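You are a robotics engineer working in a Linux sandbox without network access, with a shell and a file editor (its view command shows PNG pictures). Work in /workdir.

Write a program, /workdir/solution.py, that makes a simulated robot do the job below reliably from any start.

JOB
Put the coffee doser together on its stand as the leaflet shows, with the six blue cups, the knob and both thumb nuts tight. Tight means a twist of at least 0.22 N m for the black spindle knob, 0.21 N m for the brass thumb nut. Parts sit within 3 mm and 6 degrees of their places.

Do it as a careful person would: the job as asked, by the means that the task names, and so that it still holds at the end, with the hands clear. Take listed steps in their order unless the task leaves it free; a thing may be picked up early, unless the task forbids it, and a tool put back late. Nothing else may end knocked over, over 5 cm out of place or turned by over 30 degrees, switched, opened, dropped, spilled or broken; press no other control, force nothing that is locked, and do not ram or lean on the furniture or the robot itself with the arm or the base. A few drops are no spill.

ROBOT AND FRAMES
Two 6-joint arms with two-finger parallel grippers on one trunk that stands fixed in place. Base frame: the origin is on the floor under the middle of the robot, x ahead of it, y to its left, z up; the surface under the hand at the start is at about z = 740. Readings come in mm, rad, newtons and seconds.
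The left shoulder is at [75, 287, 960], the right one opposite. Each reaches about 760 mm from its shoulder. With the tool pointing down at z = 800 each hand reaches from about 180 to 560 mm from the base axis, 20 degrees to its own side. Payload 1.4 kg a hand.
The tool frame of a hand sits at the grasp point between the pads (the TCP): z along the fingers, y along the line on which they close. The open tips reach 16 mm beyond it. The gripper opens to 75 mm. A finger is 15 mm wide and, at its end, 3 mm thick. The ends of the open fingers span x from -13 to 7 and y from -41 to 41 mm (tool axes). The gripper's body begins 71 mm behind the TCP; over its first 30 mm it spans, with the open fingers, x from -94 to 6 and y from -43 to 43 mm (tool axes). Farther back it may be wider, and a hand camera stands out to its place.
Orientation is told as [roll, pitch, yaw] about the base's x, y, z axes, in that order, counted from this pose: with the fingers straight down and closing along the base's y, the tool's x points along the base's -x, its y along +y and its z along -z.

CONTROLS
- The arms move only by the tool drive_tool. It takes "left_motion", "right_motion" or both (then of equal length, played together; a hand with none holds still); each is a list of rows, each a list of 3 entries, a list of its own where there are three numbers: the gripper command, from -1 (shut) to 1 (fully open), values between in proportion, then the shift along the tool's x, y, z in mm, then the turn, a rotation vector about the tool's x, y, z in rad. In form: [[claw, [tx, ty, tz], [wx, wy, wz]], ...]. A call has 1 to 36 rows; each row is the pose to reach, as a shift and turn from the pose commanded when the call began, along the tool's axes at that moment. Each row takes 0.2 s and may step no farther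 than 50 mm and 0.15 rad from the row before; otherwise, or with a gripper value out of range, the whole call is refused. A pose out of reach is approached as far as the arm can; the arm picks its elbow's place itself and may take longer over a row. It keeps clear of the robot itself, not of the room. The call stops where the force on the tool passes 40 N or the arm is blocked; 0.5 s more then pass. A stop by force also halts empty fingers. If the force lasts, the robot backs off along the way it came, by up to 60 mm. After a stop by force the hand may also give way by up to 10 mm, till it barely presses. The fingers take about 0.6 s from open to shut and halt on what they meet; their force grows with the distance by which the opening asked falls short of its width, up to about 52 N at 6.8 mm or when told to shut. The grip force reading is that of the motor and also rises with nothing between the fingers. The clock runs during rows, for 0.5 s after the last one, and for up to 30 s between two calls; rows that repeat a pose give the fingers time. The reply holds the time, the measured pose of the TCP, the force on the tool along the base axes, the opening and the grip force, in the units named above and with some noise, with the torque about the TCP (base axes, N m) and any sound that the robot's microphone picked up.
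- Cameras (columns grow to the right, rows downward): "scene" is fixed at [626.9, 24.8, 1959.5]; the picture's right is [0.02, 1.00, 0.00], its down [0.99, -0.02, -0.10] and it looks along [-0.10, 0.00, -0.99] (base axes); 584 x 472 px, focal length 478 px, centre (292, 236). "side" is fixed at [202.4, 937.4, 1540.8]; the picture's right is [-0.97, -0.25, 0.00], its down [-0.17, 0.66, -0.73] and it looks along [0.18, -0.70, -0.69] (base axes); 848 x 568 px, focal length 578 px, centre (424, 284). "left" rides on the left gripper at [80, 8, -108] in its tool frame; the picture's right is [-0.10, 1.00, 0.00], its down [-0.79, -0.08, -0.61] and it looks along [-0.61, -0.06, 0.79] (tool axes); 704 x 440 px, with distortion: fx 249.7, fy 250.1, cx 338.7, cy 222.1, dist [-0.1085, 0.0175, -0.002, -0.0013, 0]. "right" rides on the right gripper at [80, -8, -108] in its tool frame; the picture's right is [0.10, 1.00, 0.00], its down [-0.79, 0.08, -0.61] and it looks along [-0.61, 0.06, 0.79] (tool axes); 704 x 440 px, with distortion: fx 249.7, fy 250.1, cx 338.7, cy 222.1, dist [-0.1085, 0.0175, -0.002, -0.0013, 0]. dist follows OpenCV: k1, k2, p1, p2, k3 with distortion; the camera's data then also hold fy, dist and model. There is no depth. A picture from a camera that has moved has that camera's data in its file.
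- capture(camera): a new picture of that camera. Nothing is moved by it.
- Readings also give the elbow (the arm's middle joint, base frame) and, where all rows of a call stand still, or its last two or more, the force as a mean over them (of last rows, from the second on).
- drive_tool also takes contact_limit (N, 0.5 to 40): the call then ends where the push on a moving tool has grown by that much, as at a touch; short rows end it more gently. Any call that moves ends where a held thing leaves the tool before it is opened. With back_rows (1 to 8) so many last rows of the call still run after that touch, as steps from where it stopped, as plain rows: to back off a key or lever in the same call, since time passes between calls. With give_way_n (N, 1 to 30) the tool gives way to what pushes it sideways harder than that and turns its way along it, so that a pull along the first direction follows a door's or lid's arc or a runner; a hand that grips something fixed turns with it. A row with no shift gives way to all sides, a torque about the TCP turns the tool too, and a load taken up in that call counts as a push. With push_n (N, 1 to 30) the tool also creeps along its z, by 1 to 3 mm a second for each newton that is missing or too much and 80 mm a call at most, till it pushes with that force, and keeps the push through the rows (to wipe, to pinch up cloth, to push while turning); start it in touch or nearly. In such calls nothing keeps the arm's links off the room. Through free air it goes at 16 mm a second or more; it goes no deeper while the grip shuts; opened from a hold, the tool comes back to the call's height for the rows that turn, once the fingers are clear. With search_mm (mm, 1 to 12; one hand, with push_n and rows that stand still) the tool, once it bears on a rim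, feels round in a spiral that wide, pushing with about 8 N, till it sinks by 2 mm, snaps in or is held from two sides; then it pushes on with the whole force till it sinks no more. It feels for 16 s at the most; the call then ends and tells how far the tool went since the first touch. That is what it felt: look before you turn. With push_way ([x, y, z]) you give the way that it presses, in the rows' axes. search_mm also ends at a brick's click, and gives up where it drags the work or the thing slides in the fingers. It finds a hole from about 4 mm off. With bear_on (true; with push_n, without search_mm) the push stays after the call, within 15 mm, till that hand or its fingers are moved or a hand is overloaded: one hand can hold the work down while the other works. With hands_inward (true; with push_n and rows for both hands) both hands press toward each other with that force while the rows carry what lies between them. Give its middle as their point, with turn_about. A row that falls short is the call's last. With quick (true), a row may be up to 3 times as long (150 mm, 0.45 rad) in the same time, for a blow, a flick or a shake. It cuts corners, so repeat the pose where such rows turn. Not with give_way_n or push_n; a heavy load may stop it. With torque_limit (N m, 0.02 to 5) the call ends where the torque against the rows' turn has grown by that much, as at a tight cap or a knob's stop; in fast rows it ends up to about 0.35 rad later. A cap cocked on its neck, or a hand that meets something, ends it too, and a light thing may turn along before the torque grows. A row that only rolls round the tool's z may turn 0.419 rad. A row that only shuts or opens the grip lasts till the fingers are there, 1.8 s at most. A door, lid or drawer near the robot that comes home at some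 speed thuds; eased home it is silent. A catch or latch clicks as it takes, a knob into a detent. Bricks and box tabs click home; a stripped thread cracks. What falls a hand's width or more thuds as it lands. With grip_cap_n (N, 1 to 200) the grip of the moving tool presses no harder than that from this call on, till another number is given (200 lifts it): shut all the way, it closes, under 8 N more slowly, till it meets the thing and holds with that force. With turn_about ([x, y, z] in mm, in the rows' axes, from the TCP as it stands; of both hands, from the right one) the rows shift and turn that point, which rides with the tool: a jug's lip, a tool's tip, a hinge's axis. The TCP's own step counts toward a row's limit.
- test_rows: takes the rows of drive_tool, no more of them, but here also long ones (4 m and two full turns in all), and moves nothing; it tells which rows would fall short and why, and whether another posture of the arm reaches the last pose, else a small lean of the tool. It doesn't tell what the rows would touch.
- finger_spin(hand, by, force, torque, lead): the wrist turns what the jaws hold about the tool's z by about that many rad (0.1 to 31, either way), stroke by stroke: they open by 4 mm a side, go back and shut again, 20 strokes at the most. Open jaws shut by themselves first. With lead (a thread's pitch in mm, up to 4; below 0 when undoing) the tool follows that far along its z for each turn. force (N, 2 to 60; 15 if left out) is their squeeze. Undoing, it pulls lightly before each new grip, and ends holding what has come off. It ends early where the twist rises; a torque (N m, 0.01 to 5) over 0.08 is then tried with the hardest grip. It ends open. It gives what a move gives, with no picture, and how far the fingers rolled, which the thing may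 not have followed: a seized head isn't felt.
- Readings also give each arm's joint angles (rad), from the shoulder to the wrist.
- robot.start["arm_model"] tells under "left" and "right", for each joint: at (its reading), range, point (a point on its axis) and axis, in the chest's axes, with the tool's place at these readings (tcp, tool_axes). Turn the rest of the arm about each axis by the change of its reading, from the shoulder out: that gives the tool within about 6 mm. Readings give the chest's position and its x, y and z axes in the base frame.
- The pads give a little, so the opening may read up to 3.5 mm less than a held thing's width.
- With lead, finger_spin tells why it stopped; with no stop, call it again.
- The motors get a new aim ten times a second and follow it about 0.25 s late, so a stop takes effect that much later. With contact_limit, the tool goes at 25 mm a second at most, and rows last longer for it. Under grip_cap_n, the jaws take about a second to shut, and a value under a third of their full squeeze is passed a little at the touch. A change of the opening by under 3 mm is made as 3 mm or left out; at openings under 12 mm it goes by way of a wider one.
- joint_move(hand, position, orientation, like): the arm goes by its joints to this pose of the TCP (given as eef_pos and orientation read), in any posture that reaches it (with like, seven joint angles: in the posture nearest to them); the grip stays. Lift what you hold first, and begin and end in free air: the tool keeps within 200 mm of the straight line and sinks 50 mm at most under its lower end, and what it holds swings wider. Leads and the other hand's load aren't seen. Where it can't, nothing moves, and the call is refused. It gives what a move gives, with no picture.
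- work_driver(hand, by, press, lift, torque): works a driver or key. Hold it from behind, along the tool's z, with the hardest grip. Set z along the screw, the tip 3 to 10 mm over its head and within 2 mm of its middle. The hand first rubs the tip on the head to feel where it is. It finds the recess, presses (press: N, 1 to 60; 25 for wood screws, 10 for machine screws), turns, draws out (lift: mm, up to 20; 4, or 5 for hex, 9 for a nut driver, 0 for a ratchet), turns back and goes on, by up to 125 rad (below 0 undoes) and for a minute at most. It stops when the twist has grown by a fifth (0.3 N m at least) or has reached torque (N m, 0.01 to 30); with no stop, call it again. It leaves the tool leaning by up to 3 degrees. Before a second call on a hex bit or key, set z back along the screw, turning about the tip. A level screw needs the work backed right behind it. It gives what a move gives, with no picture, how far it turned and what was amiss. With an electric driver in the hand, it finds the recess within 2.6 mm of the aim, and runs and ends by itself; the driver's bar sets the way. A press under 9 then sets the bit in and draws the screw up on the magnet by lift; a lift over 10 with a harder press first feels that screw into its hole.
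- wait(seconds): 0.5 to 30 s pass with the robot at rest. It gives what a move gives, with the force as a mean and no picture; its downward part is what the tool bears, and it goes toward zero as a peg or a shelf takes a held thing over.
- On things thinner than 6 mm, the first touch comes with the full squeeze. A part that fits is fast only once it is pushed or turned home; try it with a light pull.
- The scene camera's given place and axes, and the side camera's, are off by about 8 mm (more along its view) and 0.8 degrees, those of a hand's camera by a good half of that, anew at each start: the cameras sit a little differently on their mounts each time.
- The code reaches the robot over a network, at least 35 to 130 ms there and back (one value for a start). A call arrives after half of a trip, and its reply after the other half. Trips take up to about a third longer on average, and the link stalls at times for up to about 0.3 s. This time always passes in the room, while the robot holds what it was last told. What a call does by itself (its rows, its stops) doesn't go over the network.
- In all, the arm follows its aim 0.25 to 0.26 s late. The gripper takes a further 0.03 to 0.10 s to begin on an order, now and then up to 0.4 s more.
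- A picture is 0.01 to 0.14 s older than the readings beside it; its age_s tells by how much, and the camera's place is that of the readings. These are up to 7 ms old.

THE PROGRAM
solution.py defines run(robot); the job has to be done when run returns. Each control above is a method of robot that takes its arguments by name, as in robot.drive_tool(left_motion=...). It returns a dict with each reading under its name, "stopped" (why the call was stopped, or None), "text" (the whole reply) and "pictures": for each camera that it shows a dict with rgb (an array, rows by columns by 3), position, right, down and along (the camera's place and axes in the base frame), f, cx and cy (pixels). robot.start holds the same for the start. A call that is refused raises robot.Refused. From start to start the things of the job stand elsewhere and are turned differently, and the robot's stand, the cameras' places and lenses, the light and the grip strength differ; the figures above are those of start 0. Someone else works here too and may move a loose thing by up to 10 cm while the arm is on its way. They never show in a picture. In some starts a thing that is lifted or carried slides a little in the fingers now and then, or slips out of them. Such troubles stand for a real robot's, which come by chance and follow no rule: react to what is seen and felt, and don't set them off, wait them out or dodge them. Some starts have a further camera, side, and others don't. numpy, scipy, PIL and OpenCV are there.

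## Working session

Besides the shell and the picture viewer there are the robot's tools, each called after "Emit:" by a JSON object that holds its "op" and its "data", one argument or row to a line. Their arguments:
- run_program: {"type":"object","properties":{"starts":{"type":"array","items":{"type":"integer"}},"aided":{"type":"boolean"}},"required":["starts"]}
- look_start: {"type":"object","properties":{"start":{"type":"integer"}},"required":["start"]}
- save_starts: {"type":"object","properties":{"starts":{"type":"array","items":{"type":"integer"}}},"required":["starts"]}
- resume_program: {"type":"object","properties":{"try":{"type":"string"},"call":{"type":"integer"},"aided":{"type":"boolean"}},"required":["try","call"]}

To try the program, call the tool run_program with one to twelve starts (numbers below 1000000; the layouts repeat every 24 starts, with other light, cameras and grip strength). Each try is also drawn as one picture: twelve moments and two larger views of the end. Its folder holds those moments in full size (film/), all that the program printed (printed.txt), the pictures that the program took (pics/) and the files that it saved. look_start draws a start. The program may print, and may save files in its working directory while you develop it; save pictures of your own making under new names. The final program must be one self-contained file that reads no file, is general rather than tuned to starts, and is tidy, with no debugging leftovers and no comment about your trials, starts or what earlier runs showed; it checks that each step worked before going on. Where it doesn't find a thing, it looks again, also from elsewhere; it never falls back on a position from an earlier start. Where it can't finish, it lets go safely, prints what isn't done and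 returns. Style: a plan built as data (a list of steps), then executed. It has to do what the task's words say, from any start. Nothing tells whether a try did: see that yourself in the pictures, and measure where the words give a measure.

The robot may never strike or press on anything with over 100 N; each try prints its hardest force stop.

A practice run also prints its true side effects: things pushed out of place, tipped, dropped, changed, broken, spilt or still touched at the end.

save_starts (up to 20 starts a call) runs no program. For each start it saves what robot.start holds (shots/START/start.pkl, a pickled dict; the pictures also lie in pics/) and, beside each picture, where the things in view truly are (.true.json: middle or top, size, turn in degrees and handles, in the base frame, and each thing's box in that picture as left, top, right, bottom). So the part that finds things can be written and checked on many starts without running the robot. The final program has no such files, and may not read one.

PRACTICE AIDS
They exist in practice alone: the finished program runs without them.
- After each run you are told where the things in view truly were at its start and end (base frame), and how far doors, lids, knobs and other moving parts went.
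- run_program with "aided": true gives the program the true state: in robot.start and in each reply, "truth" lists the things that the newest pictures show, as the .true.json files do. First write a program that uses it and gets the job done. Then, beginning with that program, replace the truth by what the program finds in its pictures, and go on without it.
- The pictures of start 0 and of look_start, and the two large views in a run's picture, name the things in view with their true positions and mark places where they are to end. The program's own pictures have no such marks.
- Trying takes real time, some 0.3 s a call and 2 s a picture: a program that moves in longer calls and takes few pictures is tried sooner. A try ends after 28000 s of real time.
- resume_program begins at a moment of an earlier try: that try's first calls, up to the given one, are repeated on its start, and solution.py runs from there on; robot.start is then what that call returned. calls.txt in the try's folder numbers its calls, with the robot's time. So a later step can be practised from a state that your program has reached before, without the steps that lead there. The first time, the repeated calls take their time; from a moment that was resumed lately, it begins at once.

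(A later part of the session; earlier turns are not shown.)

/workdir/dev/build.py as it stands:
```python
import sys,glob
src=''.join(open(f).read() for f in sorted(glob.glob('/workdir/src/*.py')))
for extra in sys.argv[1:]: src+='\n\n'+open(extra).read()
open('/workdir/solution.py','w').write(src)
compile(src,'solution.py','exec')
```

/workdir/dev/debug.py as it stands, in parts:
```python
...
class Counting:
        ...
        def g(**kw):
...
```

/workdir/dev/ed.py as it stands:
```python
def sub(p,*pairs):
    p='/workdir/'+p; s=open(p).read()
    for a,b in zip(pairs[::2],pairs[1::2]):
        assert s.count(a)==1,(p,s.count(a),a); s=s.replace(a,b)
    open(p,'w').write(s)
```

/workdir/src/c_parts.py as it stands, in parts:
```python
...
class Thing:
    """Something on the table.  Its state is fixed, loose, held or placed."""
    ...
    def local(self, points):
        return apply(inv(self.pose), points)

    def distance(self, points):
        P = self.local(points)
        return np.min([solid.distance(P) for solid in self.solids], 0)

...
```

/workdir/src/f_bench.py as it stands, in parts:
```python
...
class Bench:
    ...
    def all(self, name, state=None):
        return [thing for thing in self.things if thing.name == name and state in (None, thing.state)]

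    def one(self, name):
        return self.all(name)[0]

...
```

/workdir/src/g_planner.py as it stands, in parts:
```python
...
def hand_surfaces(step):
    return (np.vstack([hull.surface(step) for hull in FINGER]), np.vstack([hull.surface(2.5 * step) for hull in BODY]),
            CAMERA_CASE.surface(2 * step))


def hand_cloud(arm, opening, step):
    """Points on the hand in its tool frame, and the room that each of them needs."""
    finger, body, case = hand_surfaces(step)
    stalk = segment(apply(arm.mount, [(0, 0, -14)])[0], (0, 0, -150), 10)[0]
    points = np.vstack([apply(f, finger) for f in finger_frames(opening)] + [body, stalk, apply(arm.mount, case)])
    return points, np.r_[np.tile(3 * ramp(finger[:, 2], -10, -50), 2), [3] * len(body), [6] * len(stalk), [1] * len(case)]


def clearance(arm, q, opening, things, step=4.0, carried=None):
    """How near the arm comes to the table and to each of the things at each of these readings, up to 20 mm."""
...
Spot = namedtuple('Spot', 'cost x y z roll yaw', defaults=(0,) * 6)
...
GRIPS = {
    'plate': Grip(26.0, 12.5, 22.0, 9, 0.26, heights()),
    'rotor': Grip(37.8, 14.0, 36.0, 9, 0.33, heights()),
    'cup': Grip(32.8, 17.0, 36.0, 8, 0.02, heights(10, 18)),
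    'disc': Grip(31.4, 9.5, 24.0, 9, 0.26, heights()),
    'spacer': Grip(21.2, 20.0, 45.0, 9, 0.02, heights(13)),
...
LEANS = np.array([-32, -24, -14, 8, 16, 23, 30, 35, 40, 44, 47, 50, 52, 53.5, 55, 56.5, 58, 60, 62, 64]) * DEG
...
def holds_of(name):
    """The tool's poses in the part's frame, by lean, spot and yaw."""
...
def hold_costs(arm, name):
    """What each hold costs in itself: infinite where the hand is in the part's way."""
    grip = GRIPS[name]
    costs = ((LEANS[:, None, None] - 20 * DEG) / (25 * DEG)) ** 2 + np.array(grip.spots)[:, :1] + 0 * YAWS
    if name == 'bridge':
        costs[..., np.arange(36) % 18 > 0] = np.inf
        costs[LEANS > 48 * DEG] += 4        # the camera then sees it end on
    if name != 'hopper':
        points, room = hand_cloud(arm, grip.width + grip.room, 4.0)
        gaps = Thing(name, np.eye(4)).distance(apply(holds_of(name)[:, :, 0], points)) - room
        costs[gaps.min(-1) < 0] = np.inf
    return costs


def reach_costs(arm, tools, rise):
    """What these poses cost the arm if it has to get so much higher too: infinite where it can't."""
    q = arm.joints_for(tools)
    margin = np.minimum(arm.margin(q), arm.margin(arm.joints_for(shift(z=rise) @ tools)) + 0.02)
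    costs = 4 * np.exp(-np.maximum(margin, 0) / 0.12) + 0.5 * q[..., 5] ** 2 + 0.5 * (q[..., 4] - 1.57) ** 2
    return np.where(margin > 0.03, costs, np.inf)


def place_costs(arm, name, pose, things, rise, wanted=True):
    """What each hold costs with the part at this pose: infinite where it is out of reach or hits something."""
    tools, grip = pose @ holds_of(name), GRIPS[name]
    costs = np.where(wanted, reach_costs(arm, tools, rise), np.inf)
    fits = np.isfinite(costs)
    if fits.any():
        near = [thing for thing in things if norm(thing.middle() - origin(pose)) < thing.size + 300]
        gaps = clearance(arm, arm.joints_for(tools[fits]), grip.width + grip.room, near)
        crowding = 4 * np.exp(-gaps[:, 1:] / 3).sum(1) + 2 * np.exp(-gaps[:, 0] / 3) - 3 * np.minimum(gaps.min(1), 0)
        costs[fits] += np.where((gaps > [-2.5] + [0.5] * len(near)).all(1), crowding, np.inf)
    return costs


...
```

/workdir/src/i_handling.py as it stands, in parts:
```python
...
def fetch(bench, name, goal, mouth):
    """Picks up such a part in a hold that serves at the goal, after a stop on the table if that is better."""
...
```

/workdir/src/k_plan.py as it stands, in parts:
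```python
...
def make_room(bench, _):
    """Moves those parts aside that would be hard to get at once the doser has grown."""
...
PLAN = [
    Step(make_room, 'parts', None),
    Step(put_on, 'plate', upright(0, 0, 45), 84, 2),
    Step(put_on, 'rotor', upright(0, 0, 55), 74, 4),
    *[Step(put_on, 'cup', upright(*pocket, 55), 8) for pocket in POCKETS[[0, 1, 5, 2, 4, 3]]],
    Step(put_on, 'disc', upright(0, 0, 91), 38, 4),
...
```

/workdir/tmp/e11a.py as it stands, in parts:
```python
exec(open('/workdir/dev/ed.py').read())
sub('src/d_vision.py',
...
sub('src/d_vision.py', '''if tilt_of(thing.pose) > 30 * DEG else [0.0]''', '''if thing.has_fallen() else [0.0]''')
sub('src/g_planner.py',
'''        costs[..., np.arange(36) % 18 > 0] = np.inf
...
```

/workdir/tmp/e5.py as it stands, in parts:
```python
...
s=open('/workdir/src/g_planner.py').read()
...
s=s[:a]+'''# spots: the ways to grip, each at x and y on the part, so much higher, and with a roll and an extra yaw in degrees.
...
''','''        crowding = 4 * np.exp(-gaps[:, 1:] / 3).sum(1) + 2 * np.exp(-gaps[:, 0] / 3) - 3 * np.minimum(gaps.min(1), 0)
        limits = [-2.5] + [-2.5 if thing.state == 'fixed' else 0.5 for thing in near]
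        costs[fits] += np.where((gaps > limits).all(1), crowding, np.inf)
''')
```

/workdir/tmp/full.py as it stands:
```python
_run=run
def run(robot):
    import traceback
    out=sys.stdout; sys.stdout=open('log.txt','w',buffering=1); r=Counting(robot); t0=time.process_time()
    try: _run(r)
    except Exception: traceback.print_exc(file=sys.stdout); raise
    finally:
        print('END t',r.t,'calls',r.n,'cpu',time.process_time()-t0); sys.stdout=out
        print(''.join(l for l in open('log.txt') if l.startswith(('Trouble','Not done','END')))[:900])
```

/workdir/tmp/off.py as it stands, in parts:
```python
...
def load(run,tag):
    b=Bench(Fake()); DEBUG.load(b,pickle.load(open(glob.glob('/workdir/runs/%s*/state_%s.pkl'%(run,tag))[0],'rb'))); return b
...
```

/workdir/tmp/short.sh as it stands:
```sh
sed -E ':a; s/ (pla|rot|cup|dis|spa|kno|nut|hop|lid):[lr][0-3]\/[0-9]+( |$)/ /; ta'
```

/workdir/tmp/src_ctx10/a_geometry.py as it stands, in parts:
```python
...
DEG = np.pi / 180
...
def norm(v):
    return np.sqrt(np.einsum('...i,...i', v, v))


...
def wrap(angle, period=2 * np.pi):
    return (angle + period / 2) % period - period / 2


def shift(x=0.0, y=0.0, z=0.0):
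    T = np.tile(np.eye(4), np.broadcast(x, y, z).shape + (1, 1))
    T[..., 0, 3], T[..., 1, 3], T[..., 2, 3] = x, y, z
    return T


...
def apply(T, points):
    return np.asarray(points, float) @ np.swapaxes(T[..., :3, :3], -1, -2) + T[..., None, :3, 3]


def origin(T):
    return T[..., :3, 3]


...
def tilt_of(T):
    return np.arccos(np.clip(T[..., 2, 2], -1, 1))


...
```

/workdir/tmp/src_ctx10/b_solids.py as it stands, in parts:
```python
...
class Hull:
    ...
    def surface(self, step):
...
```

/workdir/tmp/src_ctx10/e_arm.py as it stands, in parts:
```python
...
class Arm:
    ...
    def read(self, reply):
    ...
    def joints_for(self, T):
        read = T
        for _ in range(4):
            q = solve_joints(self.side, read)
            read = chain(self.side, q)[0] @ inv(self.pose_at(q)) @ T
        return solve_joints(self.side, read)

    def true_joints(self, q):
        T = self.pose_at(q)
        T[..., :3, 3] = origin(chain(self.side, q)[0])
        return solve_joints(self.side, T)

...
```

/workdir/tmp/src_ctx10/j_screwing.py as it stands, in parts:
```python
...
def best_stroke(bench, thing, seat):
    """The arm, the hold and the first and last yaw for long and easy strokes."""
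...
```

```bash
cd /workdir; cat > tmp/d8.py <<'EOF'
exec(open('/workdir/tmp/off.py').read())
b=load(sys.argv[1],'ready'); part=b.one('knob'); arm=b.arms[0]; S=b.one('stand')
g0=GRIPS['knob']; LEANS=np.arange(30,60,1.)*DEG; OP=float(sys.argv[2])
def why(T):
    P,room=hand_cloud(arm,OP,4.0); L=S.local(apply(T,P)); out=[]
    for k,so in enumerate(S.solids):
        d=so.distance(L)-room; j=d.argmin()
        if d[j]<4: out.append('s%d %.1f%s'%(k,d[j],P[j].round().astype(int).tolist()))
    return ' '.join(out)
for x,z in ((0,6),(0,9),(-3,9),(0,11)):
  for roll in (-20,-10,0,10,20):
    GRIPS['knob']=g0._replace(spots=[Spot(0,x=x,z=z,yaw=y,roll=roll) for y in (0,2,4,6,8)]); holds_of.cache_clear()
    ys=list(range(26,36))+list(range(0,5))
    T=shift(*origin(part.pose))@holds_of('knob')[:,:,ys]
    ok=np.isfinite(reach_costs(arm,T,25))
    q=arm.joints_for(T[ok]); g=clearance(arm,q,OP,[S]); g[:,0]+=2
    i=np.argmax(g.min(1)); idx=np.argwhere(ok)[i]; sp=GRIPS['knob'].spots[idx[1]]
    print(x,z,'lean %.0f yaw %.0f roll %d gap %.1f q3 %.2f'%(LEANS[idx[0]]/DEG,wrap(ys[idx[2]]*10+sp.yaw,360),sp.roll,g[i].min(),q[i,2]),why(T[ok][i]),flush=True)
EOF
python3 tmp/d8.py 040_start210 50 > tmp/o1.txt & python3 tmp/d8.py 040_start210 46; wait; echo; cat tmp/o1.txt
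```

```text
0 6 lean 59 yaw -30 roll -20 gap -12.5 q3 0.48 s0 -6.8[104, -1, -120] s9 -3.4[-14, -4, -120]
0 6 lean 54 yaw -20 roll -10 gap -7.4 q3 0.52 s0 0.3[107, 23, -125] s2 -5.1[94, -2, -106] s9 -3.5[-25, 24, -138]
0 6 lean 54 yaw -22 roll 0 gap -1.5 q3 0.55 s0 -1.3[109, -1, -125] s2 -1.5[8, -36, -45] s9 3.2[8, 32, -101]
0 6 lean 53 yaw -22 roll 10 gap -4.3 q3 0.52 s2 -4.3[8, -41, -46] s9 3.4[8, 45, -101]
0 6 lean 50 yaw -52 roll 20 gap -5.8 q3 0.48 s2 -5.8[8, -43, -49] s9 3.4[-17, 16, -132]
0 9 lean 59 yaw -30 roll -20 gap -10.6 q3 0.49 s0 -6.7[92, 18, -105] s9 -3.4[-14, -4, -120]
0 9 lean 54 yaw -20 roll -10 gap -5.1 q3 0.52 s0 3.3[107, 23, -125] s2 -5.1[94, -2, -106] s9 -2.8[-25, 24, -138]
0 9 lean 54 yaw -22 roll 0 gap -0.5 q3 0.55 s0 1.7[109, -1, -125] s2 -0.5[8, -38, -41] s9 3.2[8, 32, -101]
0 9 lean 53 yaw -22 roll 10 gap -2.6 q3 0.52 s2 -2.6[8, -38, -41] s9 3.4[8, 45, -101]
0 9 lean 49 yaw -46 roll 20 gap -3.4 q3 0.48 s2 -3.4[8, -38, -41]
-3 9 lean 58 yaw -30 roll -20 gap -8.4 q3 0.48 s0 -6.6[100, 23, -117] s9 -4.9[-14, -4, -120]
-3 9 lean 53 yaw -20 roll -10 gap -3.3 q3 0.51 s2 -3.3[94, -2, -106] s9 -1.4[8, 32, -101]
-3 9 lean 53 yaw -22 roll 0 gap -0.9 q3 0.55 s2 -0.9[8, -38, -37] s9 1.6[8, 32, -101]
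-3 9 lean 52 yaw -22 roll 10 gap -2.6 q3 0.52 s2 -2.6[8, -36, -40] s9 1.7[8, 45, -101]
-3 9 lean 49 yaw -52 roll 20 gap -3.1 q3 0.49 s2 -3.1[8, -41, -46]
0 11 lean 55 yaw -22 roll -20 gap -9.2 q3 0.48 s0 2.2[107, 23, -125] s2 -2.5[94, -2, -106] s9 -2.1[-14, 7, -132]
0 11 lean 54 yaw -22 roll -10 gap -4.4 q3 0.47 s2 -0.4[94, -2, -106] s9 -1.5[-17, 16, -132]
0 11 lean 54 yaw -24 roll 0 gap 1.3 q3 0.54 s0 3.7[109, -1, -125] s2 1.3[8, -38, -37] s9 3.2[8, 32, -101]
0 11 lean 53 yaw -40 roll 10 gap -1.3 q3 0.47 s2 -1.3[8, -38, -41] s9 1.2[-17, 16, -132]
0 11 lean 50 yaw -52 roll 20 gap -1.8 q3 0.48 s2 -1.8[8, -41, -46]

0 6 lean 59 yaw -30 roll -20 gap -12.5 q3 0.48 s0 -6.8[104, -1, -120] s9 -3.4[-14, -4, -120]
0 6 lean 54 yaw -20 roll -10 gap -7.4 q3 0.52 s0 0.3[107, 23, -125] s2 -5.1[94, -2, -106] s9 -3.5[-25, 24, -138]
0 6 lean 54 yaw -22 roll 0 gap -2.3 q3 0.55 s0 -1.3[109, -1, -125] s2 -2.3[8, -40, -41] s9 3.2[8, 32, -101]
0 6 lean 53 yaw -22 roll 10 gap -4.7 q3 0.52 s2 -4.7[8, -43, -46] s9 3.4[8, 45, -101]
0 6 lean 49 yaw -40 roll 20 gap -6.8 q3 0.48 s2 -6.8[8, -43, -46]
0 9 lean 59 yaw -30 roll -20 gap -10.6 q3 0.49 s0 -6.7[92, 18, -105] s9 -3.4[-14, -4, -120]
0 9 lean 54 yaw -20 roll -10 gap -5.1 q3 0.52 s0 3.3[107, 23, -125] s2 -5.1[94, -2, -106] s9 -2.8[-25, 24, -138]
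0 9 lean 54 yaw -22 roll 0 gap -0.7 q3 0.55 s0 1.7[109, -1, -125] s2 -0.7[8, -40, -41] s9 3.2[8, 32, -101]
0 9 lean 53 yaw -22 roll 10 gap -3.3 q3 0.52 s2 -3.3[8, -40, -41] s9 3.4[8, 45, -101]
0 9 lean 50 yaw -52 roll 20 gap -4.5 q3 0.48 s2 -4.5[8, -43, -46]
-3 9 lean 58 yaw -30 roll -20 gap -8.4 q3 0.48 s0 -6.6[100, 23, -117] s9 -4.9[-14, -4, -120]
-3 9 lean 53 yaw -20 roll -10 gap -3.3 q3 0.51 s2 -3.3[94, -2, -106] s9 -1.4[8, 32, -101]
-3 9 lean 53 yaw -22 roll 0 gap -1.7 q3 0.55 s2 -1.7[8, -40, -37] s9 1.6[8, 32, -101]
-3 9 lean 52 yaw -22 roll 10 gap -3.0 q3 0.52 s2 -3.0[8, -38, -40] s9 1.7[8, 45, -101]
-3 9 lean 49 yaw -52 roll 20 gap -3.8 q3 0.49 s2 -3.8[8, -43, -46]
0 11 lean 55 yaw -22 roll -20 gap -9.2 q3 0.48 s0 2.2[107, 23, -125] s2 -2.5[94, -2, -106] s9 -2.1[-14, 7, -132]
0 11 lean 54 yaw -22 roll -10 gap -4.4 q3 0.47 s2 -0.4[94, -2, -106] s9 -1.5[-17, 16, -132]
0 11 lean 54 yaw -24 roll 0 gap 0.5 q3 0.54 s0 3.7[109, -1, -125] s2 0.5[8, -40, -37] s9 3.2[8, 32, -101]
0 11 lean 53 yaw -24 roll 10 gap -1.7 q3 0.54 s2 -1.7[8, -38, -40]
0 11 lean 50 yaw -52 roll 20 gap -2.5 q3 0.48 s2 -2.5[8, -43, -46]
```

```bash
cd /workdir; sed -n 621,665p runs/040_start262/log.txt | grep -v "stops so far" | cut -c1-200; cat tmp/v1.py; python3 tmp/v1.py 040_start262 754,757,759,785 1 2>&1 | tail -3; grep -n "hopper" runs/040_start262/log.txt | head
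```

```text
** pick hopper [ 621.5 -520.8  740. ] right cost 5.9 lean 64 yaw -20 -> 59 [-19.3  34.5  79.4] to [637.  158.8 842. ] tilt 0 -> 0 t 2191
   look#779 r d [ 0. -0.  1.] [-1.6 -3.   0.1] hop0.70
   look#781 r d [0.3 0.4 0.2] [1.6 1.3 1.3] hop0.55
   settle [-1.1  0.4 -0.6  7.8  5.5  7.3]
   gap 5.5 55.9
   look#785 r d [0.  0.  0.1] [ 0.1 -0.2  0. ] hop0.55
   hold [  3.8   0.3   0.9   7.   15.2 -11.4]
   look#788 r d [0.1 0.1 0. ] [ 1.  -0.5 -0.5] dis0.80 bri0.65 cup0.84 cup0.76 kno0.55 nut0.70 hop0.64
   slide 0.580861607730314 0.6153231636628134 [ 0.   0.1  0.1  1.6 -3.1 -0.1]
   look#790 r d [-1.1 -0.6 -0.8] [-1.4  0.2  1.6] dis0.77 bri0.67 cup0.84 cup0.75 kno0.57 nut0.64 hop0.58
   slid [ 1.1 -0.9  0.6  9.7 15.3 -0. ]
   at 0 [ 1.2  0.1 10.9  7.7 -0.3 -2.7] [0. 0.] [1.7, 2.7, -1.2] 5.5
   at 0 [ 1.4 -0.3  0.4  0.4 -1.4  0.1] [0. 0.] [5.9, 4.7, 0.1] 5.5
   look#796 r d [ 0.1  0.1 -0.2] [-1.3 -0.9  2.3] dis0.81 bri0.59 cup0.80 kno0.57 nut0.72 hop0.72
   end [ 0.6 -0.6 -1.2 -3.9 -2.7  0.1] 3.388870323243225 [([620.0, 155.0, 849.0], -90.0, 0), ([620.0, 154.0, 883.0], -66.0, 0), ([672.0, -257.0, 755.0], 104.0, 0)]
== state s20 call 796 t 2236.2
   direct inf stop 2.5
** pick lid [ 682.7 -255.3  740. ] right cost 2.5 lean 40 yaw 0 -> 40 [-5.   0.  29.4] to [375. -30. 740.] tilt 0 -> 0 t 2250
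   look#803 r d [ 0.1  0.  -0. ] [-0.5 -0.3  0.1] lid0.71
   look#805 r d [-0.2 -0.1  0.1] [ 0.8  1.5 -0.3] lid0.69
   settle [ 1.1  0.1  1.7  2.8 10.3  2.6]
   gap 22.6 56.2
   look#808 r d [0. 0. 0.] [0. 0. 0.] lid0.70
   hold [-1.7  0.  -2.3 -1.5 -4.8 -2.1]
exec(open('/workdir/tmp/off.py').read())
run=sys.argv[1]; want=[int(a) for a in sys.argv[2].split(',')]; sc=float(sys.argv[3]) if len(sys.argv)>3 else 1.2
crop=eval(sys.argv[4]) if len(sys.argv)>4 else None
ims=[]
for v,th in views(run):
    if v.n in want: ims.append(draw(v,[t for t in th if t.name not in('platform','leaflet')],sc,crop))
n=2 if len(ims)>1 else 1
while len(ims)%n: ims.append(0*ims[0])
Image.fromarray(np.vstack([np.hstack(ims[i:i+n]) for i in range(0,len(ims),n)])).save('/workdir/tmp/a.png')
  return _methods._mean(a, axis=axis, dtype=dtype,
numpy/_core/_methods.py:136: RuntimeWarning: invalid value encountered in divide
  ret = um.true_divide(
14:   find hopper [(1.72, [639.2, -132.9, 746.0], 0)]
33:** pick hopper [ 640.6 -133.4  746. ] right cost 0.6 lean 35 yaw 30 -> -30 [-23.5  31.5  82.9] to [ 410. -520.  740.] tilt 0 -> 0 t 118
586:** pick hopper [ 414.  -522.3  740. ] right cost 5.8 lean 64 yaw -40 -> 59 [-19.3  34.5  79.4] to [637.  158.8 842. ] tilt 0 -> 0 t 2085
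621:** pick hopper [ 621.5 -520.8  740. ] right cost 5.9 lean 64 yaw -20 -> 59 [-19.3  34.5  79.4] to [637.  158.8 842. ] tilt 0 -> 0 t 2191
```

```bash
cd /workdir; grep -n -B12 -A25 "^Trouble" runs/040_start244/log.txt | cut -c1-220
```

```text
314-   look#393 l d [ 0.4 -0.9  0.1] [-0.3  3.   2.1] sta0.75 pla0.80 dis0.77 rot0.70 cup0.79 cup0.69 cup0.80 cup0.76 cup0.77 kno0.48 spa0.80 cup0.60
315-   height 0.0 seen [-0.  -0.  -0.3] [ 0.3  0.5 -0.6 -2.2 -5.6 -0. ]
316-   tight [([518.0, 205.0, 866.0], -100.0, 0)]
317-== state s14 call 395 t 958.3
318-** pick bridge [488.5  33.9 740. ] left cost 7.2 lean 23 yaw 0 -> -91 [-36.8  -0.6  19.6] to [554.1 217.9 860. ] tilt 0 -> 4 t 958
319-   look#398 l d [-0.8 -0.6  0.5] [-3.7 -0.8 -3.4] sta0.63 pla0.75 dis0.70 rot0.73 bri0.72 cup0.71 cup0.53 cup0.75 cup0.84 cup0.81 cup0.81 red0.67 spa0.71
320-   look#400 l d [0.5 0.2 0.1] [ 3.1 -1.   2.6] sta0.59 pla0.75 rot0.76 bri0.69 cup0.61 cup0.57 cup0.76 cup0.82 red0.54
321-   settle [-0.8 -0.4 -1.4  7.  -1.5  1.2]
322-   gap 45.9 59.5
323-   look#403 l d [ 0.3  0.9 -0.4] [-0.8 -0.  -2. ] sta0.61 pla0.74 rot0.75 bri0.65 cup0.70 cup0.80 cup0.75 red0.59
324-   hold [ 0.1 -0.   0.8 -3.   5.   1.7]
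325-   [405 drive_tool] stopped in row 4 (left hand): the held thing left the tool; the commanded pose is now the measured one
326:Trouble: the left arm was stopped: stopped in row 4 (left hand): the held thing left the tool; the commanded pose is now the measured one
327-   find bridge [(2.95, [481.9, 32.1, 740.0], 0)]
328-   find holder [(1.32, [565.4, -70.1, 740.0], 0)]
329-** pick bridge [481.9  32.1 740. ] left cost 7.3 lean 23 yaw 4 -> -91 [-36.8  -0.6  19.6] to [554.1 217.9 860. ] tilt 0 -> 4 t 993
330-   look#416 l d [-0.1  0.   0.4] [-1.1  0.1 -0.4] sta0.67 pla0.77 dis0.73 rot0.75 cup0.74 cup0.55 cup0.77 cup0.80 cup0.80 cup0.80 red0.67 spa0.82 bri0.74
331-   look#418 l d [-0.1 -0.2 -0. ] [ 0.8 -0.5 -2.2] sta0.65 pla0.73 rot0.76 cup0.61 cup0.77 cup0.76 red0.54 bri0.65
332-   settle [ 0.2 -0.1 -2.3  4.9  0.1  1.1]
333-   gap 45.9 60.1
334-   look#420 l d [ 0.1  0.2 -0.4] [ 2.2 -0.1 -0.3] sta0.64 pla0.77 rot0.76 cup0.72 cup0.75 cup0.75 red0.55 bri0.61
335-   hold [-0.1 -0.1  2.1 -1.9 -1.9  0.1]
336-   look#423 l d [-0.5 -0.2  0.8] [-0.6 -4.9 -0.3] sta0.57 pla0.75 dis0.75 rot0.67 cup0.74 cup0.72 kno0.50 spa0.58 spa0.40 bri0.66
337-   look#425 l d [-0.2  0.   0.3] [ 1.3 -2.   3.1] sta0.60 pla0.78 dis0.72 rot0.69 cup0.76 cup0.80 cup0.72 kno0.38 spa0.60 bri0.67
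338-   slid [ 0.1  0.  -0.3 -3.8 -0.8 -1.4]
339-   at 0 [ 1.1 -0.6  9.3  4.3 -7.7 -3.1] [0. 0.] [-0.1, 0.7, -1.7] 45.9
340-   look#428 l d [-0.1  0.   0.4] [ 1.  -1.  -0.7] sta0.62 pla0.77 dis0.71 rot0.66 cup0.70 cup0.80 cup0.70 kno0.41 spa0.59 bri0.67
341-   stuck 0 [ 0.7 -0.3  7.4  5.8 -8.9 -3.9] [0. 0.] [0.2, 0.2, -1.6] 45.9
342-   at 1 [ 0.6  1.3  3.7  4.  -3.1  4.8] [-0.3  0.1] [5.5, -0.2, -1.5] 45.9
343-   at 1 [ 0.3  0.2  0.5  4.6 -3.8 -0.9] [-0.1  0.1] [1.5, 0.9, -1.8] 45.9
344-   look#435 l d [-0.7 -0.  -0.2] [ 0.2 -1.2 -1.2] sta0.62 pla0.72 dis0.73 rot0.62 cup0.72 cup0.78 cup0.74 cup0.55 cup0.58 kno0.46 bri0.78
345-   end [ 0.5 -0.4  0.3  1.3 -1.4 -2.4] 4.589951535994391 [([570.0, 205.0, 849.0], -90.0, 0)]
346-== state s15 call 435 t 1043.4
347-** pick nut [348.1 241.  740. ] left cost 1.2 lean 23 yaw -10 -> 1 [-4.3  0.8 19. ] to [552.9 314.9 861. ] tilt 0 -> 0 t 1043
348-   look#438 l d [-0.3  1.   0.4] [ 0.9 -0.8  5.9] sta0.80 pla0.77 dis0.78 rot0.72 cup0.73 nut0.74 nut0.79 cup0.85
349-   look#440 l d [-0.6 -0.8 -0.3] [-1.2 -1.8 -3.9] sta0.81 pla0.82 rot0.78 nut0.77 nut0.73
350-   settle [ 0.3 -0.6  0.2 -3.2 -5.9 -2.6]
351-   gap 26.4 59.6
```

View /workdir/tmp/a.png

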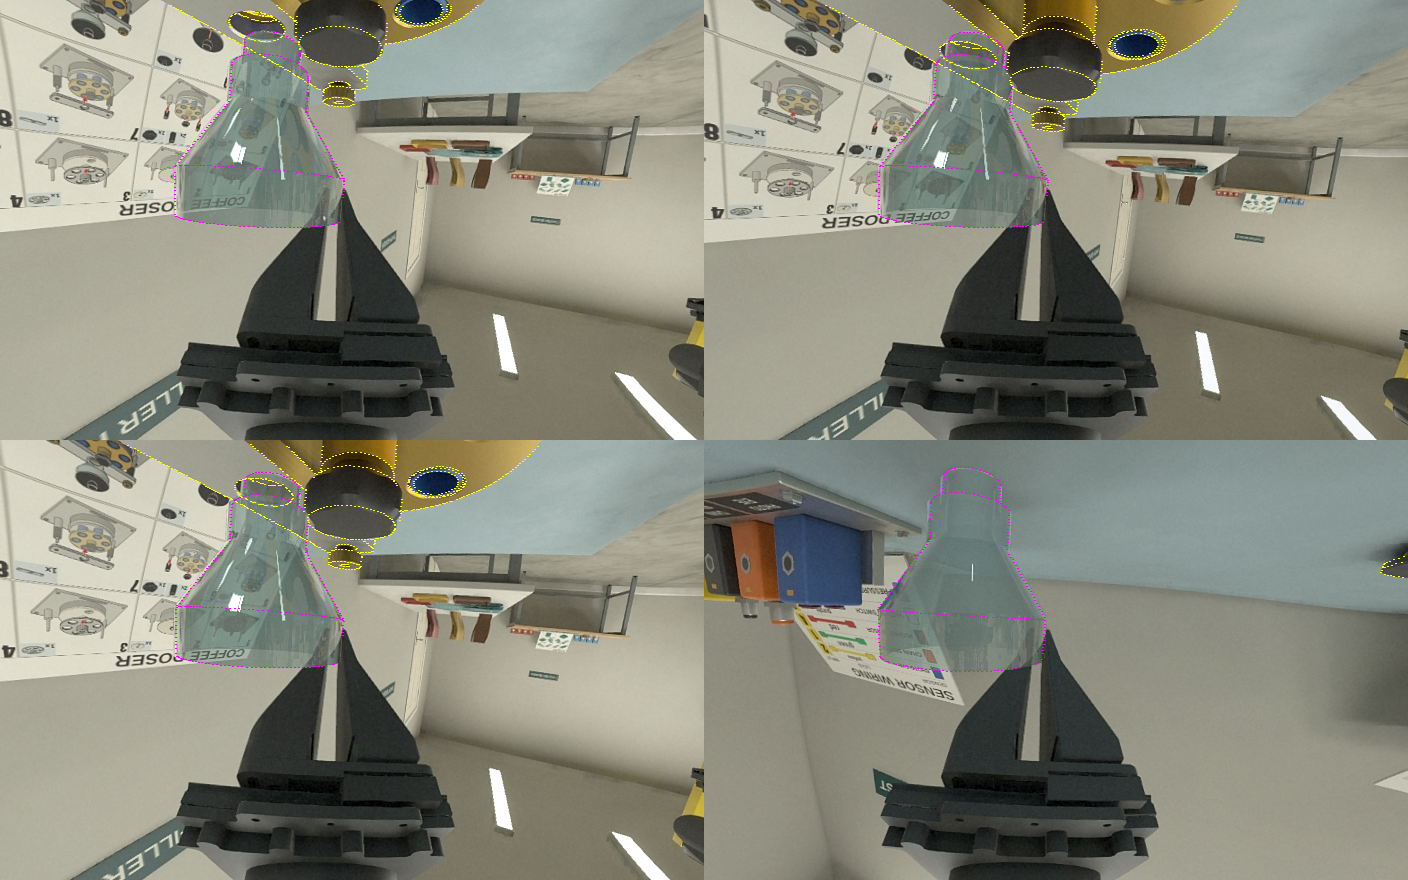

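```bash
cd /workdir; cat > tmp/d9.py <<'EOF'
exec(open('/workdir/tmp/off.py').read())
np.set_printoptions(precision=3)
run=sys.argv[1]; b=load(run,sys.argv[2]); lo,hi=int(sys.argv[3]),int(sys.argv[4])
for d in pickle.load(open('runs/%s/drives.pkl'%run,'rb')):
    if lo<=d['n']<=hi:
        a=[a for a in b.arms if a.hand==d['hand']][0]
        print(d['n'],len(d['path']),'q',d['q'],'true',a.true_joints(d['q']),'miss',((d['path'][-1]-d['q'])*1e3).round(),'F',d['F'].round(1))
EOF
python3 tmp/d9.py 040_start262 s19 748 795; sed -n 750,762p runs/040_start262/calls.txt | cut -c1-200; grep -h "wide" runs/040*/log.txt | wc -l;  grep "wide" runs/040*/log.txt | head -20
```

```text
752 6 q [-0.414  0.194  2.581 -0.791  1.814  0.138] true [-0.399  0.175  2.527 -0.655  1.849  0.131] miss [ -1.   2.   6. -18.  -4.  -1.] F [ 0.1 -0.6 -2.5 -0.  -0.   0. ]
753 30 q [ 0.667  0.99   0.805  0.218  1.204 -0.115] true [ 0.677  1.066  0.607  0.406  1.241 -0.139] miss [-2. -0. -2.  8.  5. -6.] F [-4.8 -4.9 -1.9  0.1  0.  -0. ]
756 7 q [ 0.678  1.222  0.391  0.442  1.242 -0.147] true [ 0.688  1.276  0.24   0.605  1.279 -0.17 ] miss [  -3.   64. -151.  107.   -1.   -0.] F [-6.3 -6.3  2.3 -0.  -0.   0. ]
758 4 q [ 0.676  1.229  0.387  0.426  1.235 -0.148] true [ 0.686  1.282  0.24   0.588  1.273 -0.172] miss [  -2.   77. -147.  107.    3.    2.] F [-6.1 -4.6  5.5 -0.3  0.1 -0.1]
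763 12 q [ 0.665  0.857  0.78   0.429  1.221 -0.154] true [ 0.676  0.966  0.525  0.639  1.259 -0.176] miss [  4. -14.   9. -13.   5.  -1.] F [ 5.8  4.  -0.8  0.  -0.  -0. ]
766 27 q [-0.332  0.745  1.703 -0.396  1.572  0.038] true [-0.323  0.75   1.635 -0.271  1.602  0.028] miss [  0.  -6.   9. -17.  -6.  -1.] F [ 0.3 -0.1  1.   0.   0.   0. ]
768 4 q [-0.332  0.778  1.707 -0.431  1.572  0.035] true [-0.323  0.781  1.642 -0.306  1.602  0.025] miss [ 2. -3. -2. -2. -1. -3.] F [-0.9  0.3  0.3  0.1  0.  -0. ]
770 5 q [-0.329  0.796  1.703 -0.45   1.575  0.031] true [-0.32   0.798  1.639 -0.325  1.605  0.021] miss [-0.  6. -1.  0. -2. -1.] F [-4.2  1.3  0.5  0.1  0.   0. ]
771 1 q [-0.329  0.796  1.703 -0.45   1.577  0.031] true [-0.32   0.798  1.639 -0.325  1.607  0.021] miss [-0.  0.  0.  0. -2. -0.] F [-2.7  0.1  0.8  0.1  0.   0. ]
773 6 q [-0.326  0.712  1.682 -0.347  1.579  0.03 ] true [-0.316  0.72   1.611 -0.221  1.609  0.02 ] miss [-3. -9. -5. 16. -1.  1.] F [-0.2  0.1 -2.6  0.  -0.1 -0. ]
775 23 q [-1.496 -0.014  1.583  1.271  1.558 -0.045] true [-1.496  0.05   1.512  1.345  1.558 -0.05 ] miss [-2.  3. 15.  3.  4.  4.] F [ 0.7 -2.2  1.6 -0.   0.  -0. ]
778 23 q [-0.327  0.669  1.789 -0.494  1.584  0.031] true [-0.317  0.669  1.728 -0.369  1.616  0.019] miss [  1.   3.  -4.  -0. -11.  -4.] F [-2.1  0.1  1.5 -0.   0.   0. ]
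780 8 q [-0.327  0.78   1.808 -0.618  1.563  0.026] true [-0.317  0.772  1.756 -0.495  1.595  0.014] miss [ 0.  5. -3. -5.  9.  1.] F [-1.5  0.5  1.8  0.   0.1 -0. ]
786 6 q [-0.322  0.694  1.784 -0.501  1.591  0.026] true [-0.312  0.694  1.723 -0.376  1.623  0.014] miss [ -2. -16.   5.  -9.  -2.   0.] F [ 0.1  0.5 -3.5  0.  -0.   0. ]
787 32 q [ 0.67   0.986  0.817  0.194  1.224 -0.12 ] true [ 0.68   1.059  0.625  0.38   1.261 -0.145] miss [-1.  3. -1. -5.  1. -2.] F [-5.6 -4.3 -1.7 -0.   0.1  0. ]
789 6 q [ 0.67   1.139  0.572  0.29   1.219 -0.115] true [ 0.68   1.28   0.24   0.549  1.257 -0.14 ] miss [-2. -1.  6. -6.  0.  1.] F [-7.2 -4.5 -1.8  0.  -0.1 -0. ]
791 4 q [ 0.665  1.159  0.559  0.281  1.217 -0.108] true [ 0.675  1.293  0.24   0.533  1.255 -0.133] miss [ 3.  3. -8. 12.  3. -6.] F [ 1.7  2.7 -1.2 -0.  -0.  -0. ]
792 4 q [ 0.666  1.161  0.593  0.251  1.219 -0.115] true [ 0.676  1.312  0.24   0.52   1.256 -0.14 ] miss [ 2. -5. -5. 11.  1.  1.] F [5.9 4.7 0.1 0.  0.  0. ]
793 1 q [ 0.666  1.151  0.614  0.237  1.219 -0.117] true [ 0.676  1.312  0.24   0.518  1.256 -0.142] miss [  0.  10. -21.  14.  -0.   2.] F [ 6.8  5.7 -0.5  0.   0.2  0. ]
795 6 q [ 0.664  0.997  0.764  0.244  1.219 -0.12 ] true [ 0.674  1.088  0.536  0.448  1.256 -0.144] miss [-1. -6. -5.  9. -3.  1.] F [ 5.2  5.6  1.1  0.1  0.  -0. ]
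750 2106.0 s drive_tool
751 2106.1 s capture
752 2108.6 s drive_tool
753 2116.1 s drive_tool
754 2116.2 s capture
755 2124.5 s drive_tool
756 2131.9 s drive_tool
757 2132.0 s capture
758 2137.7 s drive_tool
759 2137.8 s capture
760 2141.0 s drive_tool
761 2141.8 s joint_move
762 2149.6 s drive_tool
17
runs/040_start210/log.txt:   wide 0.5197935349889121 0.7616036975664892
runs/040_start241/log.txt:   wide 0.47264720292709406 0.492375969578336
runs/040_start241/log.txt:   wide 0.536225257495927 0.536445695178616
runs/040_start241/log.txt:   wide 0.5384338395332191 0.5415262142513821
runs/040_start243/log.txt:   wide 0.4271685847753207 0.642126378561442
runs/040_start243/log.txt:   wide 0.5481339123490853 0.547306197376861
runs/040_start245/log.txt:   wide 0.5104107423458305 0.5085051367555284
runs/040_start245/log.txt:   wide 0.5258441435885828 0.5247159337570857
runs/040_start245/log.txt:   wide 0.5321777519229965 0.5348677283991372
runs/040_start249/log.txt:   wide 0.37616085395281434 0.6921195327707028
runs/040_start252/log.txt:   wide 0.478531985687465 0.6189947200180085
runs/040_start252/log.txt:   wide 0.5487432343573669 0.550164943659524
runs/040_start252/log.txt:   wide 0.5446991808181334 0.547528226551235
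runs/040_start258/log.txt:   wide 0.5426092577782032 0.6477525057879178
runs/040_start262/log.txt:   wide 0.4623978713222915 0.6431140371348012
runs/040_start262/log.txt:   wide 0.4622588980273947 0.6501732818419551
runs/040_start262/log.txt:   wide 0.3030073544443987 0.6669935648856458
```

```bash
cd /workdir; cat > tmp/d10.py <<'EOF'
exec(open('/workdir/tmp/off.py').read())
for d in sorted(glob.glob('/workdir/runs/0*/drives.pkl')):
    run=d.split('/')[-2]
    if run[:3] not in sys.argv[1:]: continue
    b=load(run,'ready'); low={}
    for r in pickle.load(open(d,'rb')):
        a=[a for a in b.arms if a.hand==r['hand']][0]
        q=r['path'][-1]; t=a.true_joints(q)[2]
        k=(r['held'] or '-')+':'+r['hand'][0]
        if min(t,q[2])<0.45: low.setdefault(k,[]).append((round(float(q[2]),2),round(float(t),2)))
    print(run,{k:(len(v),min(v,key=min)) for k,v in low.items()})
EOF
python3 tmp/d10.py 038 040 036
```

```text
036_start202 {}
036_start210 {}
036_start211 {}
036_start212 {}
036_start216 {'-:r': (1, (0.67, 0.44))}
036_start217 {}
038_start204 {'bridge:r': (3, (0.47, 0.42))}
038_start210 {'-:l': (1, (0.31, 0.75))}
038_start217 {}
038_start223 {}
038_start224 {}
038_start227 {}
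038_start229 {}
038_start231 {}
038_start232 {}
038_start233 {}
038_start237 {}
038_start239 {}
040_start204 {}
040_start210 {}
040_start217 {}
040_start241 {}
040_start243 {}
040_start244 {}
040_start245 {}
040_start249 {}
040_start252 {}
040_start253 {}
040_start258 {}
040_start262 {'bridge:l': (7, (0.24, 0.56)), 'hopper:r': (6, (0.24, 0.24))}
```

```bash
cd /workdir; awk '/pick bridge/,/state s15/' runs/040_start262/log.txt | cut -c1-170; grep "state s14" runs/040_start262/log.txt; grep -h "pick \(bridge\|hopper\|lid\)" runs/028_start214/log.txt | cut -c1-170
```

```text
** pick bridge [575.4 -19.  740. ] left cost 11.4 lean 35 yaw -4 -> -96 [-38.5  -0.5  19. ] to [637.  158.8 860. ] tilt 0 -> 12 t 1078
   look#445 l d [ 0.2 -0.2  0.7] [-2.6  0.2  0.9] sta0.58 pla0.72 dis0.67 rot0.71 bri0.68 cup0.70 cup0.72 cup0.69 cup0.78 cup0.73 cup0.73 red0.62 kno0.62 spa0.83
   look#447 l d [ 1.8  0.7 -0.2] [ 1.7 -1.7  2. ] sta0.61 pla0.74 rot0.78 bri0.57 cup0.64 cup0.65 cup0.86 red0.52
   settle [ 0.2  0.1  0.  -1.8  7.6  0.3]
   gap 46.1 55.9
   look#450 l d [ 0.8  0.1 -0.4] [ 3.7 -0.4  2.9] sta0.64 pla0.76 rot0.79 bri0.55 cup0.64 cup0.61 red0.57 cup0.86
   hold [ -0.3  -0.2  -0.5   0.4 -14.6  -3.2]
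   slide 0.20506481636293672 0.6625177206992241 [ -0.    0.   -1.   73.1 -28.3  16.1]
   SLID
   look#453 l d [-2.1  1.   0.1] [ 2.2 -7.4  3. ] sta0.63 pla0.69 dis0.68 rot0.66 bri0.66 cup0.47 cup0.76 cup0.67 cup0.72 kno0.60 spa0.64
   look#455 l d [-2.2  0.6 -0.3] [-0.8 -0.5  0.7] sta0.62 pla0.69 dis0.66 rot0.63 bri0.67 cup0.40 cup0.76 cup0.70 cup0.67 kno0.54 spa0.65
   slid [ -1.    0.4  -1.  -43.9 -95.6 -13. ]
   wide 0.4623978713222915 0.6431140371348012
   look#457 l d [2.4 0.  4.5] [ -2.  -16.7   0.5] sta0.64 pla0.68 dis0.65 rot0.61 bri0.65 cup0.62 cup0.75 cup0.68 cup0.67 kno0.61 spa0.60
   stuck 0 [  5.    0.7  10.7   1.1 -32.2  -4.3] [0. 0.] [6.5, -0.6, 0.1] 45.8
   slide 0.6183811098542478 0.6725510089118868 [ 0.   0.2  0.1 -1.1 -2.1 -0. ]
   wide 0.4622588980273947 0.6501732818419551
   look#460 l d [-3.5  0.4 -4.8] [-0.8 15.4  2.5] sta0.61 pla0.70 dis0.64 rot0.63 bri0.67 cup0.52 cup0.74 cup0.76 cup0.68 kno0.61 spa0.65
   stuck 1 [ -0.9   0.4   6.5 -18.2 -15.6  -5.5] [-1.2 -0.3] [0.0, 0.3, -3.4] 45.8
   at 2 [ 0.6 -0.5 -1.9  1.  -0.9  6.7] [-1.2 -0.3] [8.9, 0.0, 0.6] 45.8
   look#467 l d [ 1.3 -0.4  0.6] [ 1.1 -1.3  0.4] sta0.62 pla0.70 dis0.65 rot0.65 bri0.71 cup0.68 cup0.77 cup0.64 cup0.64 cup0.69 kno0.56
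   end [-0.4  0.1  0.1  4.  -2.6  0.4] 4.236135051203896 [([620.0, 155.0, 849.0], -90.0, 0)]
== state s15 call 467 t 1144.1
== state s14 call 442 t 1078.1
** pick hopper [ 630.1 -133.2  746. ] right cost 0.6 lean 35 yaw 30 -> -30 [-23.5  31.5  82.9] to [ 410. -520.  740.] tilt 0 t 114
** pick bridge [561.2 -20.4 740. ] left cost 11.4 lean 35 yaw -2 -> -94 [-38.5  -0.5  19. ] to [617.  158.4 860. ] tilt 12 t 1092
** pick hopper [ 412.  -521.2  740. ] right cost 1.2 lean 23 yaw -30 -> 60 [-22.5  32.   83.5] to [340.   5. 740.] tilt 0 t 1937
** pick hopper [339.3   4.8 740. ] left cost 1.1 lean 40 yaw -40 -> 1 [34.9 18.  82.4] to [617.  158.4 842. ] tilt 0 t 1982
** pick lid [ 670.8 -250.5  740. ] right cost 2.4 lean 35 yaw 10 -> 50 [-4.5 -0.8 29.9] to [340. -30. 740.] tilt 0 t 2036
** pick lid [341.1 -28.6 740. ] left cost 1.5 lean 44 yaw -50 -> -19 [ 0.   5.3 29. ] to [617.  158.4 919. ] tilt 0 t 2101
```

```bash
cd /workdir; python3 - <<'EOF'
exec(open('/workdir/dev/ed.py').read())
sub('src/g_planner.py',
'''        costs[LEANS > 48 * DEG] += 4        # the camera then sees it end on
''','''    if name in ('bridge', 'hopper'):
        costs[LEANS > 48 * DEG] += 4        # in so flat a hold these shift between the pads
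''',
'''[-2.5] + [0.5] * len(near)''','''[-2.5] + [-1.5] * len(near)''')
EOF
cat > tmp/p6.py <<'EOF'
# dry planning from saved ready states
exec(open('/workdir/tmp/off.py').read())
import io,contextlib
class V:
    def pixels(s,P): return P
    def colour_score(s,c,P): return 1.0*(P[...,0]>s.edge)*(P[...,1]<600)
for run in sys.argv[1:]:
    b=load(run,'ready'); b.robot.t=0
    S=b.one('stand').pose; v=V(); v.edge=S[0,3]-273
    out=[]
    def stand_back(b): pass
    b.overview=lambda:v; b.gone=lambda v:[]
    def hunt(b): pass
    def pick(b,g):
        g.arm.held=g.thing; out.append('%s:%s%.0f/%.0f%s'%(g.thing.name[:3],g.arm.hand[0],g.cost,np.degrees(np.arccos(-g.hold[2,2])),'~%.0f,%.0f'%(tilt_of(g.goal)/DEG,norm(origin(g.hold)[:2])) if g.thing.name=='bridge' else ''))
    def set_down(b,arm,pl): arm.held.pose=pl; arm.held=None; out[-1]+='>(%.0f,%.0f)'%tuple(origin(pl)[:2])
    t0=time.time()
    for st in PLAN:
        goal=None if st.place is None else S@st.place
        try:
          with contextlib.redirect_stdout(io.StringIO()):
            if st.action is make_room: make_room(b,st); out.append('|')
            elif st.action is put_on:
                g=fetch(b,st.part,goal,st.mouth); g.thing.pose=goal; g.thing.state='placed'; g.arm.held=None; last=g.thing
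            else:
                last.pose=goal; k=best_stroke(b,last,goal); out.append('[%s%.0f/%.0f]'%(k[0].hand[0],(k[2]-k[3])/DEG,np.degrees(np.arccos(-k[1][2,2]))))
        except Trouble as e:
            out.append('!!'+st.part+' '+str(e)[:8]); l=b.all(st.part,'loose')
            last=l[0] if l else Thing(st.part,goal); last.pose=goal; last.state='placed'
    print('L%d'%(int(run.split('start')[1])%24),run,' '.join(out),flush=True)
EOF
python3 tmp/p6.py 040_start210 040_start262 | sh tmp/short.sh > tmp/o1.txt & python3 tmp/p6.py 040_start258 040_start252 | sh tmp/short.sh; wait; cat tmp/o1.txt; grep "state ready" runs/040_start210/log.txt runs/040_start258/log.txt
```

```text
L18 040_start258 | !!knob no hand  [l110/50] bri:r13/47~16,40 [l90/47] [r90/52] hop:r7/55 lid:r5/60
L12 040_start252 | [l100/47] bri:r12/47~12,40 [l100/47] [r100/47] 
L18 040_start210 kno:l14/53>(375,530) | [l110/50] bri:r13/47~16,53 [l90/47] [r90/52] hop:r7/55 lid:r6/60
L22 040_start262 hop:r1/35>(410,-520) | cup:r5/60 [l130/40] bri:l11/35~12,38 [l110/44] [l90/52] hop:r1/23>(375,-30) lid:r3/35>(375,-30) 
runs/040_start210/log.txt:== state ready call 39 t 123.2
runs/040_start258/log.txt:== state ready call 39 t 123.3
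```

```bash
cd /workdir; python3 - <<'EOF'
exec(open('/workdir/dev/ed.py').read())
sub('src/g_planner.py',
'''        costs[fits] += np.where((gaps > [-2.5] + [-1.5] * len(near)).all(1), crowding, np.inf)
''','''        limits = [-2.5] + [-2.5 if thing.state == 'fixed' else 0.5 for thing in near]
        costs[fits] += np.where((gaps > limits).all(1), crowding, np.inf)
''','hull.surface(2.5 * step)','hull.surface(1.5 * step)')
EOF
python3 tmp/d7.py 040_start210 040_start258 | grep -v unreach | cut -c1-170| grep -v "lean 6"
python3 tmp/p6.py 040_start210 | sh tmp/short.sh > tmp/o1.txt & time python3 tmp/p6.py 040_start258 | sh tmp/short.sh; wait; cat tmp/o1.txt
```

```text
040_start210 [573.5   55.53 740.  ] [707.19  79.31 740.  ] rel [[133.84  22.92  -0.  ]]
lean 53.5 (9, 6.7) 330 gap -0.4 table 14.8 q3 0.50 true 0.82 ['s2 -0.4 tool[8, -40, -41]'] err [ -5.92  -0.43  14.14 -21.3  -89.92  38.5 ]
lean 55.0 (9, 6.7) 330 gap -1.5 table 10.3 q3 0.61 true 0.87 ['s0 -1.3 tool[109, -1, -125]', 's2 -1.5 tool[8, -40, -41]', 's9 2.1 tool[-27, 26, -136]'] err [ -6.11  -0.36
lean 56.5 (9, 0) 340 gap -5.8 table 5.8 q3 0.71 true 0.93 ['s0 -5.8 tool[109, -1, -125]', 's2 -4.8 tool[75, -4, -120]', 's9 -0.5 tool[8, 45, -101]'] err [ -6.44  -0.5   1
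lean 58.0 (9, 3.3) 330 gap -6.7 table 1.3 q3 0.75 true 0.95 ['s0 -6.7 tool[106, -1, -127]', 's2 -3.9 tool[8, -40, -41]', 's9 -4.3 tool[-32, 28, -132]'] err [ -6.55   0.06
040_start258 [544.52  51.06 740.  ] [678.1  75.3 740. ] rel [[133.83  22.86  -0.  ]]
lean 53.5 (9, 0) 340 gap -6.1 table 16.0 q3 0.49 true 0.81 ['s2 -6.1 tool[77, -6, -120]', 's9 2.2 tool[8, 45, -101]'] err [-35.89  -4.4   14.4  -20.79 -91.74  37.81]
lean 55.0 (9, 6.7) 330 gap -1.5 table 11.7 q3 0.60 true 0.86 ['s0 0.1 tool[109, -3, -127]', 's2 -1.5 tool[8, -40, -41]', 's9 1.8 tool[-27, 26, -136]'] err [-35.97  -4.1  
lean 56.5 (9, 3.3) 330 gap -4.5 table 7.1 q3 0.66 true 0.90 ['s0 -4.5 tool[109, -3, -127]', 's2 -2.7 tool[8, -40, -41]', 's9 -4.5 tool[-27, 26, -136]'] err [-36.11  -3.77
lean 58.0 (9, 3.3) 330 gap -6.6 table 2.6 q3 0.74 true 0.94 ['s0 -6.6 tool[99, 3, -116]', 's2 -3.9 tool[8, -40, -41]', 's9 -4.6 tool[-27, 26, -132]'] err [-36.35  -3.69  
L18 040_start258 kno:l19/55>(340,530) | [l110/50] bri:r13/47~16,40 [l90/47] [r90/52] hop:r7/55 lid:r5/60
L18 040_start210 kno:l14/53>(375,530) | [l110/50] bri:r13/47~16,53 [l90/47] [r90/52] hop:r7/55 lid:r6/60
real	1m48.711s
user	3m24.647s
sys	0m8.218s
```

```bash
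cd /workdir; python3 dev/build.py dev/debug.py tmp/full.py
```

```text
(no output)
```

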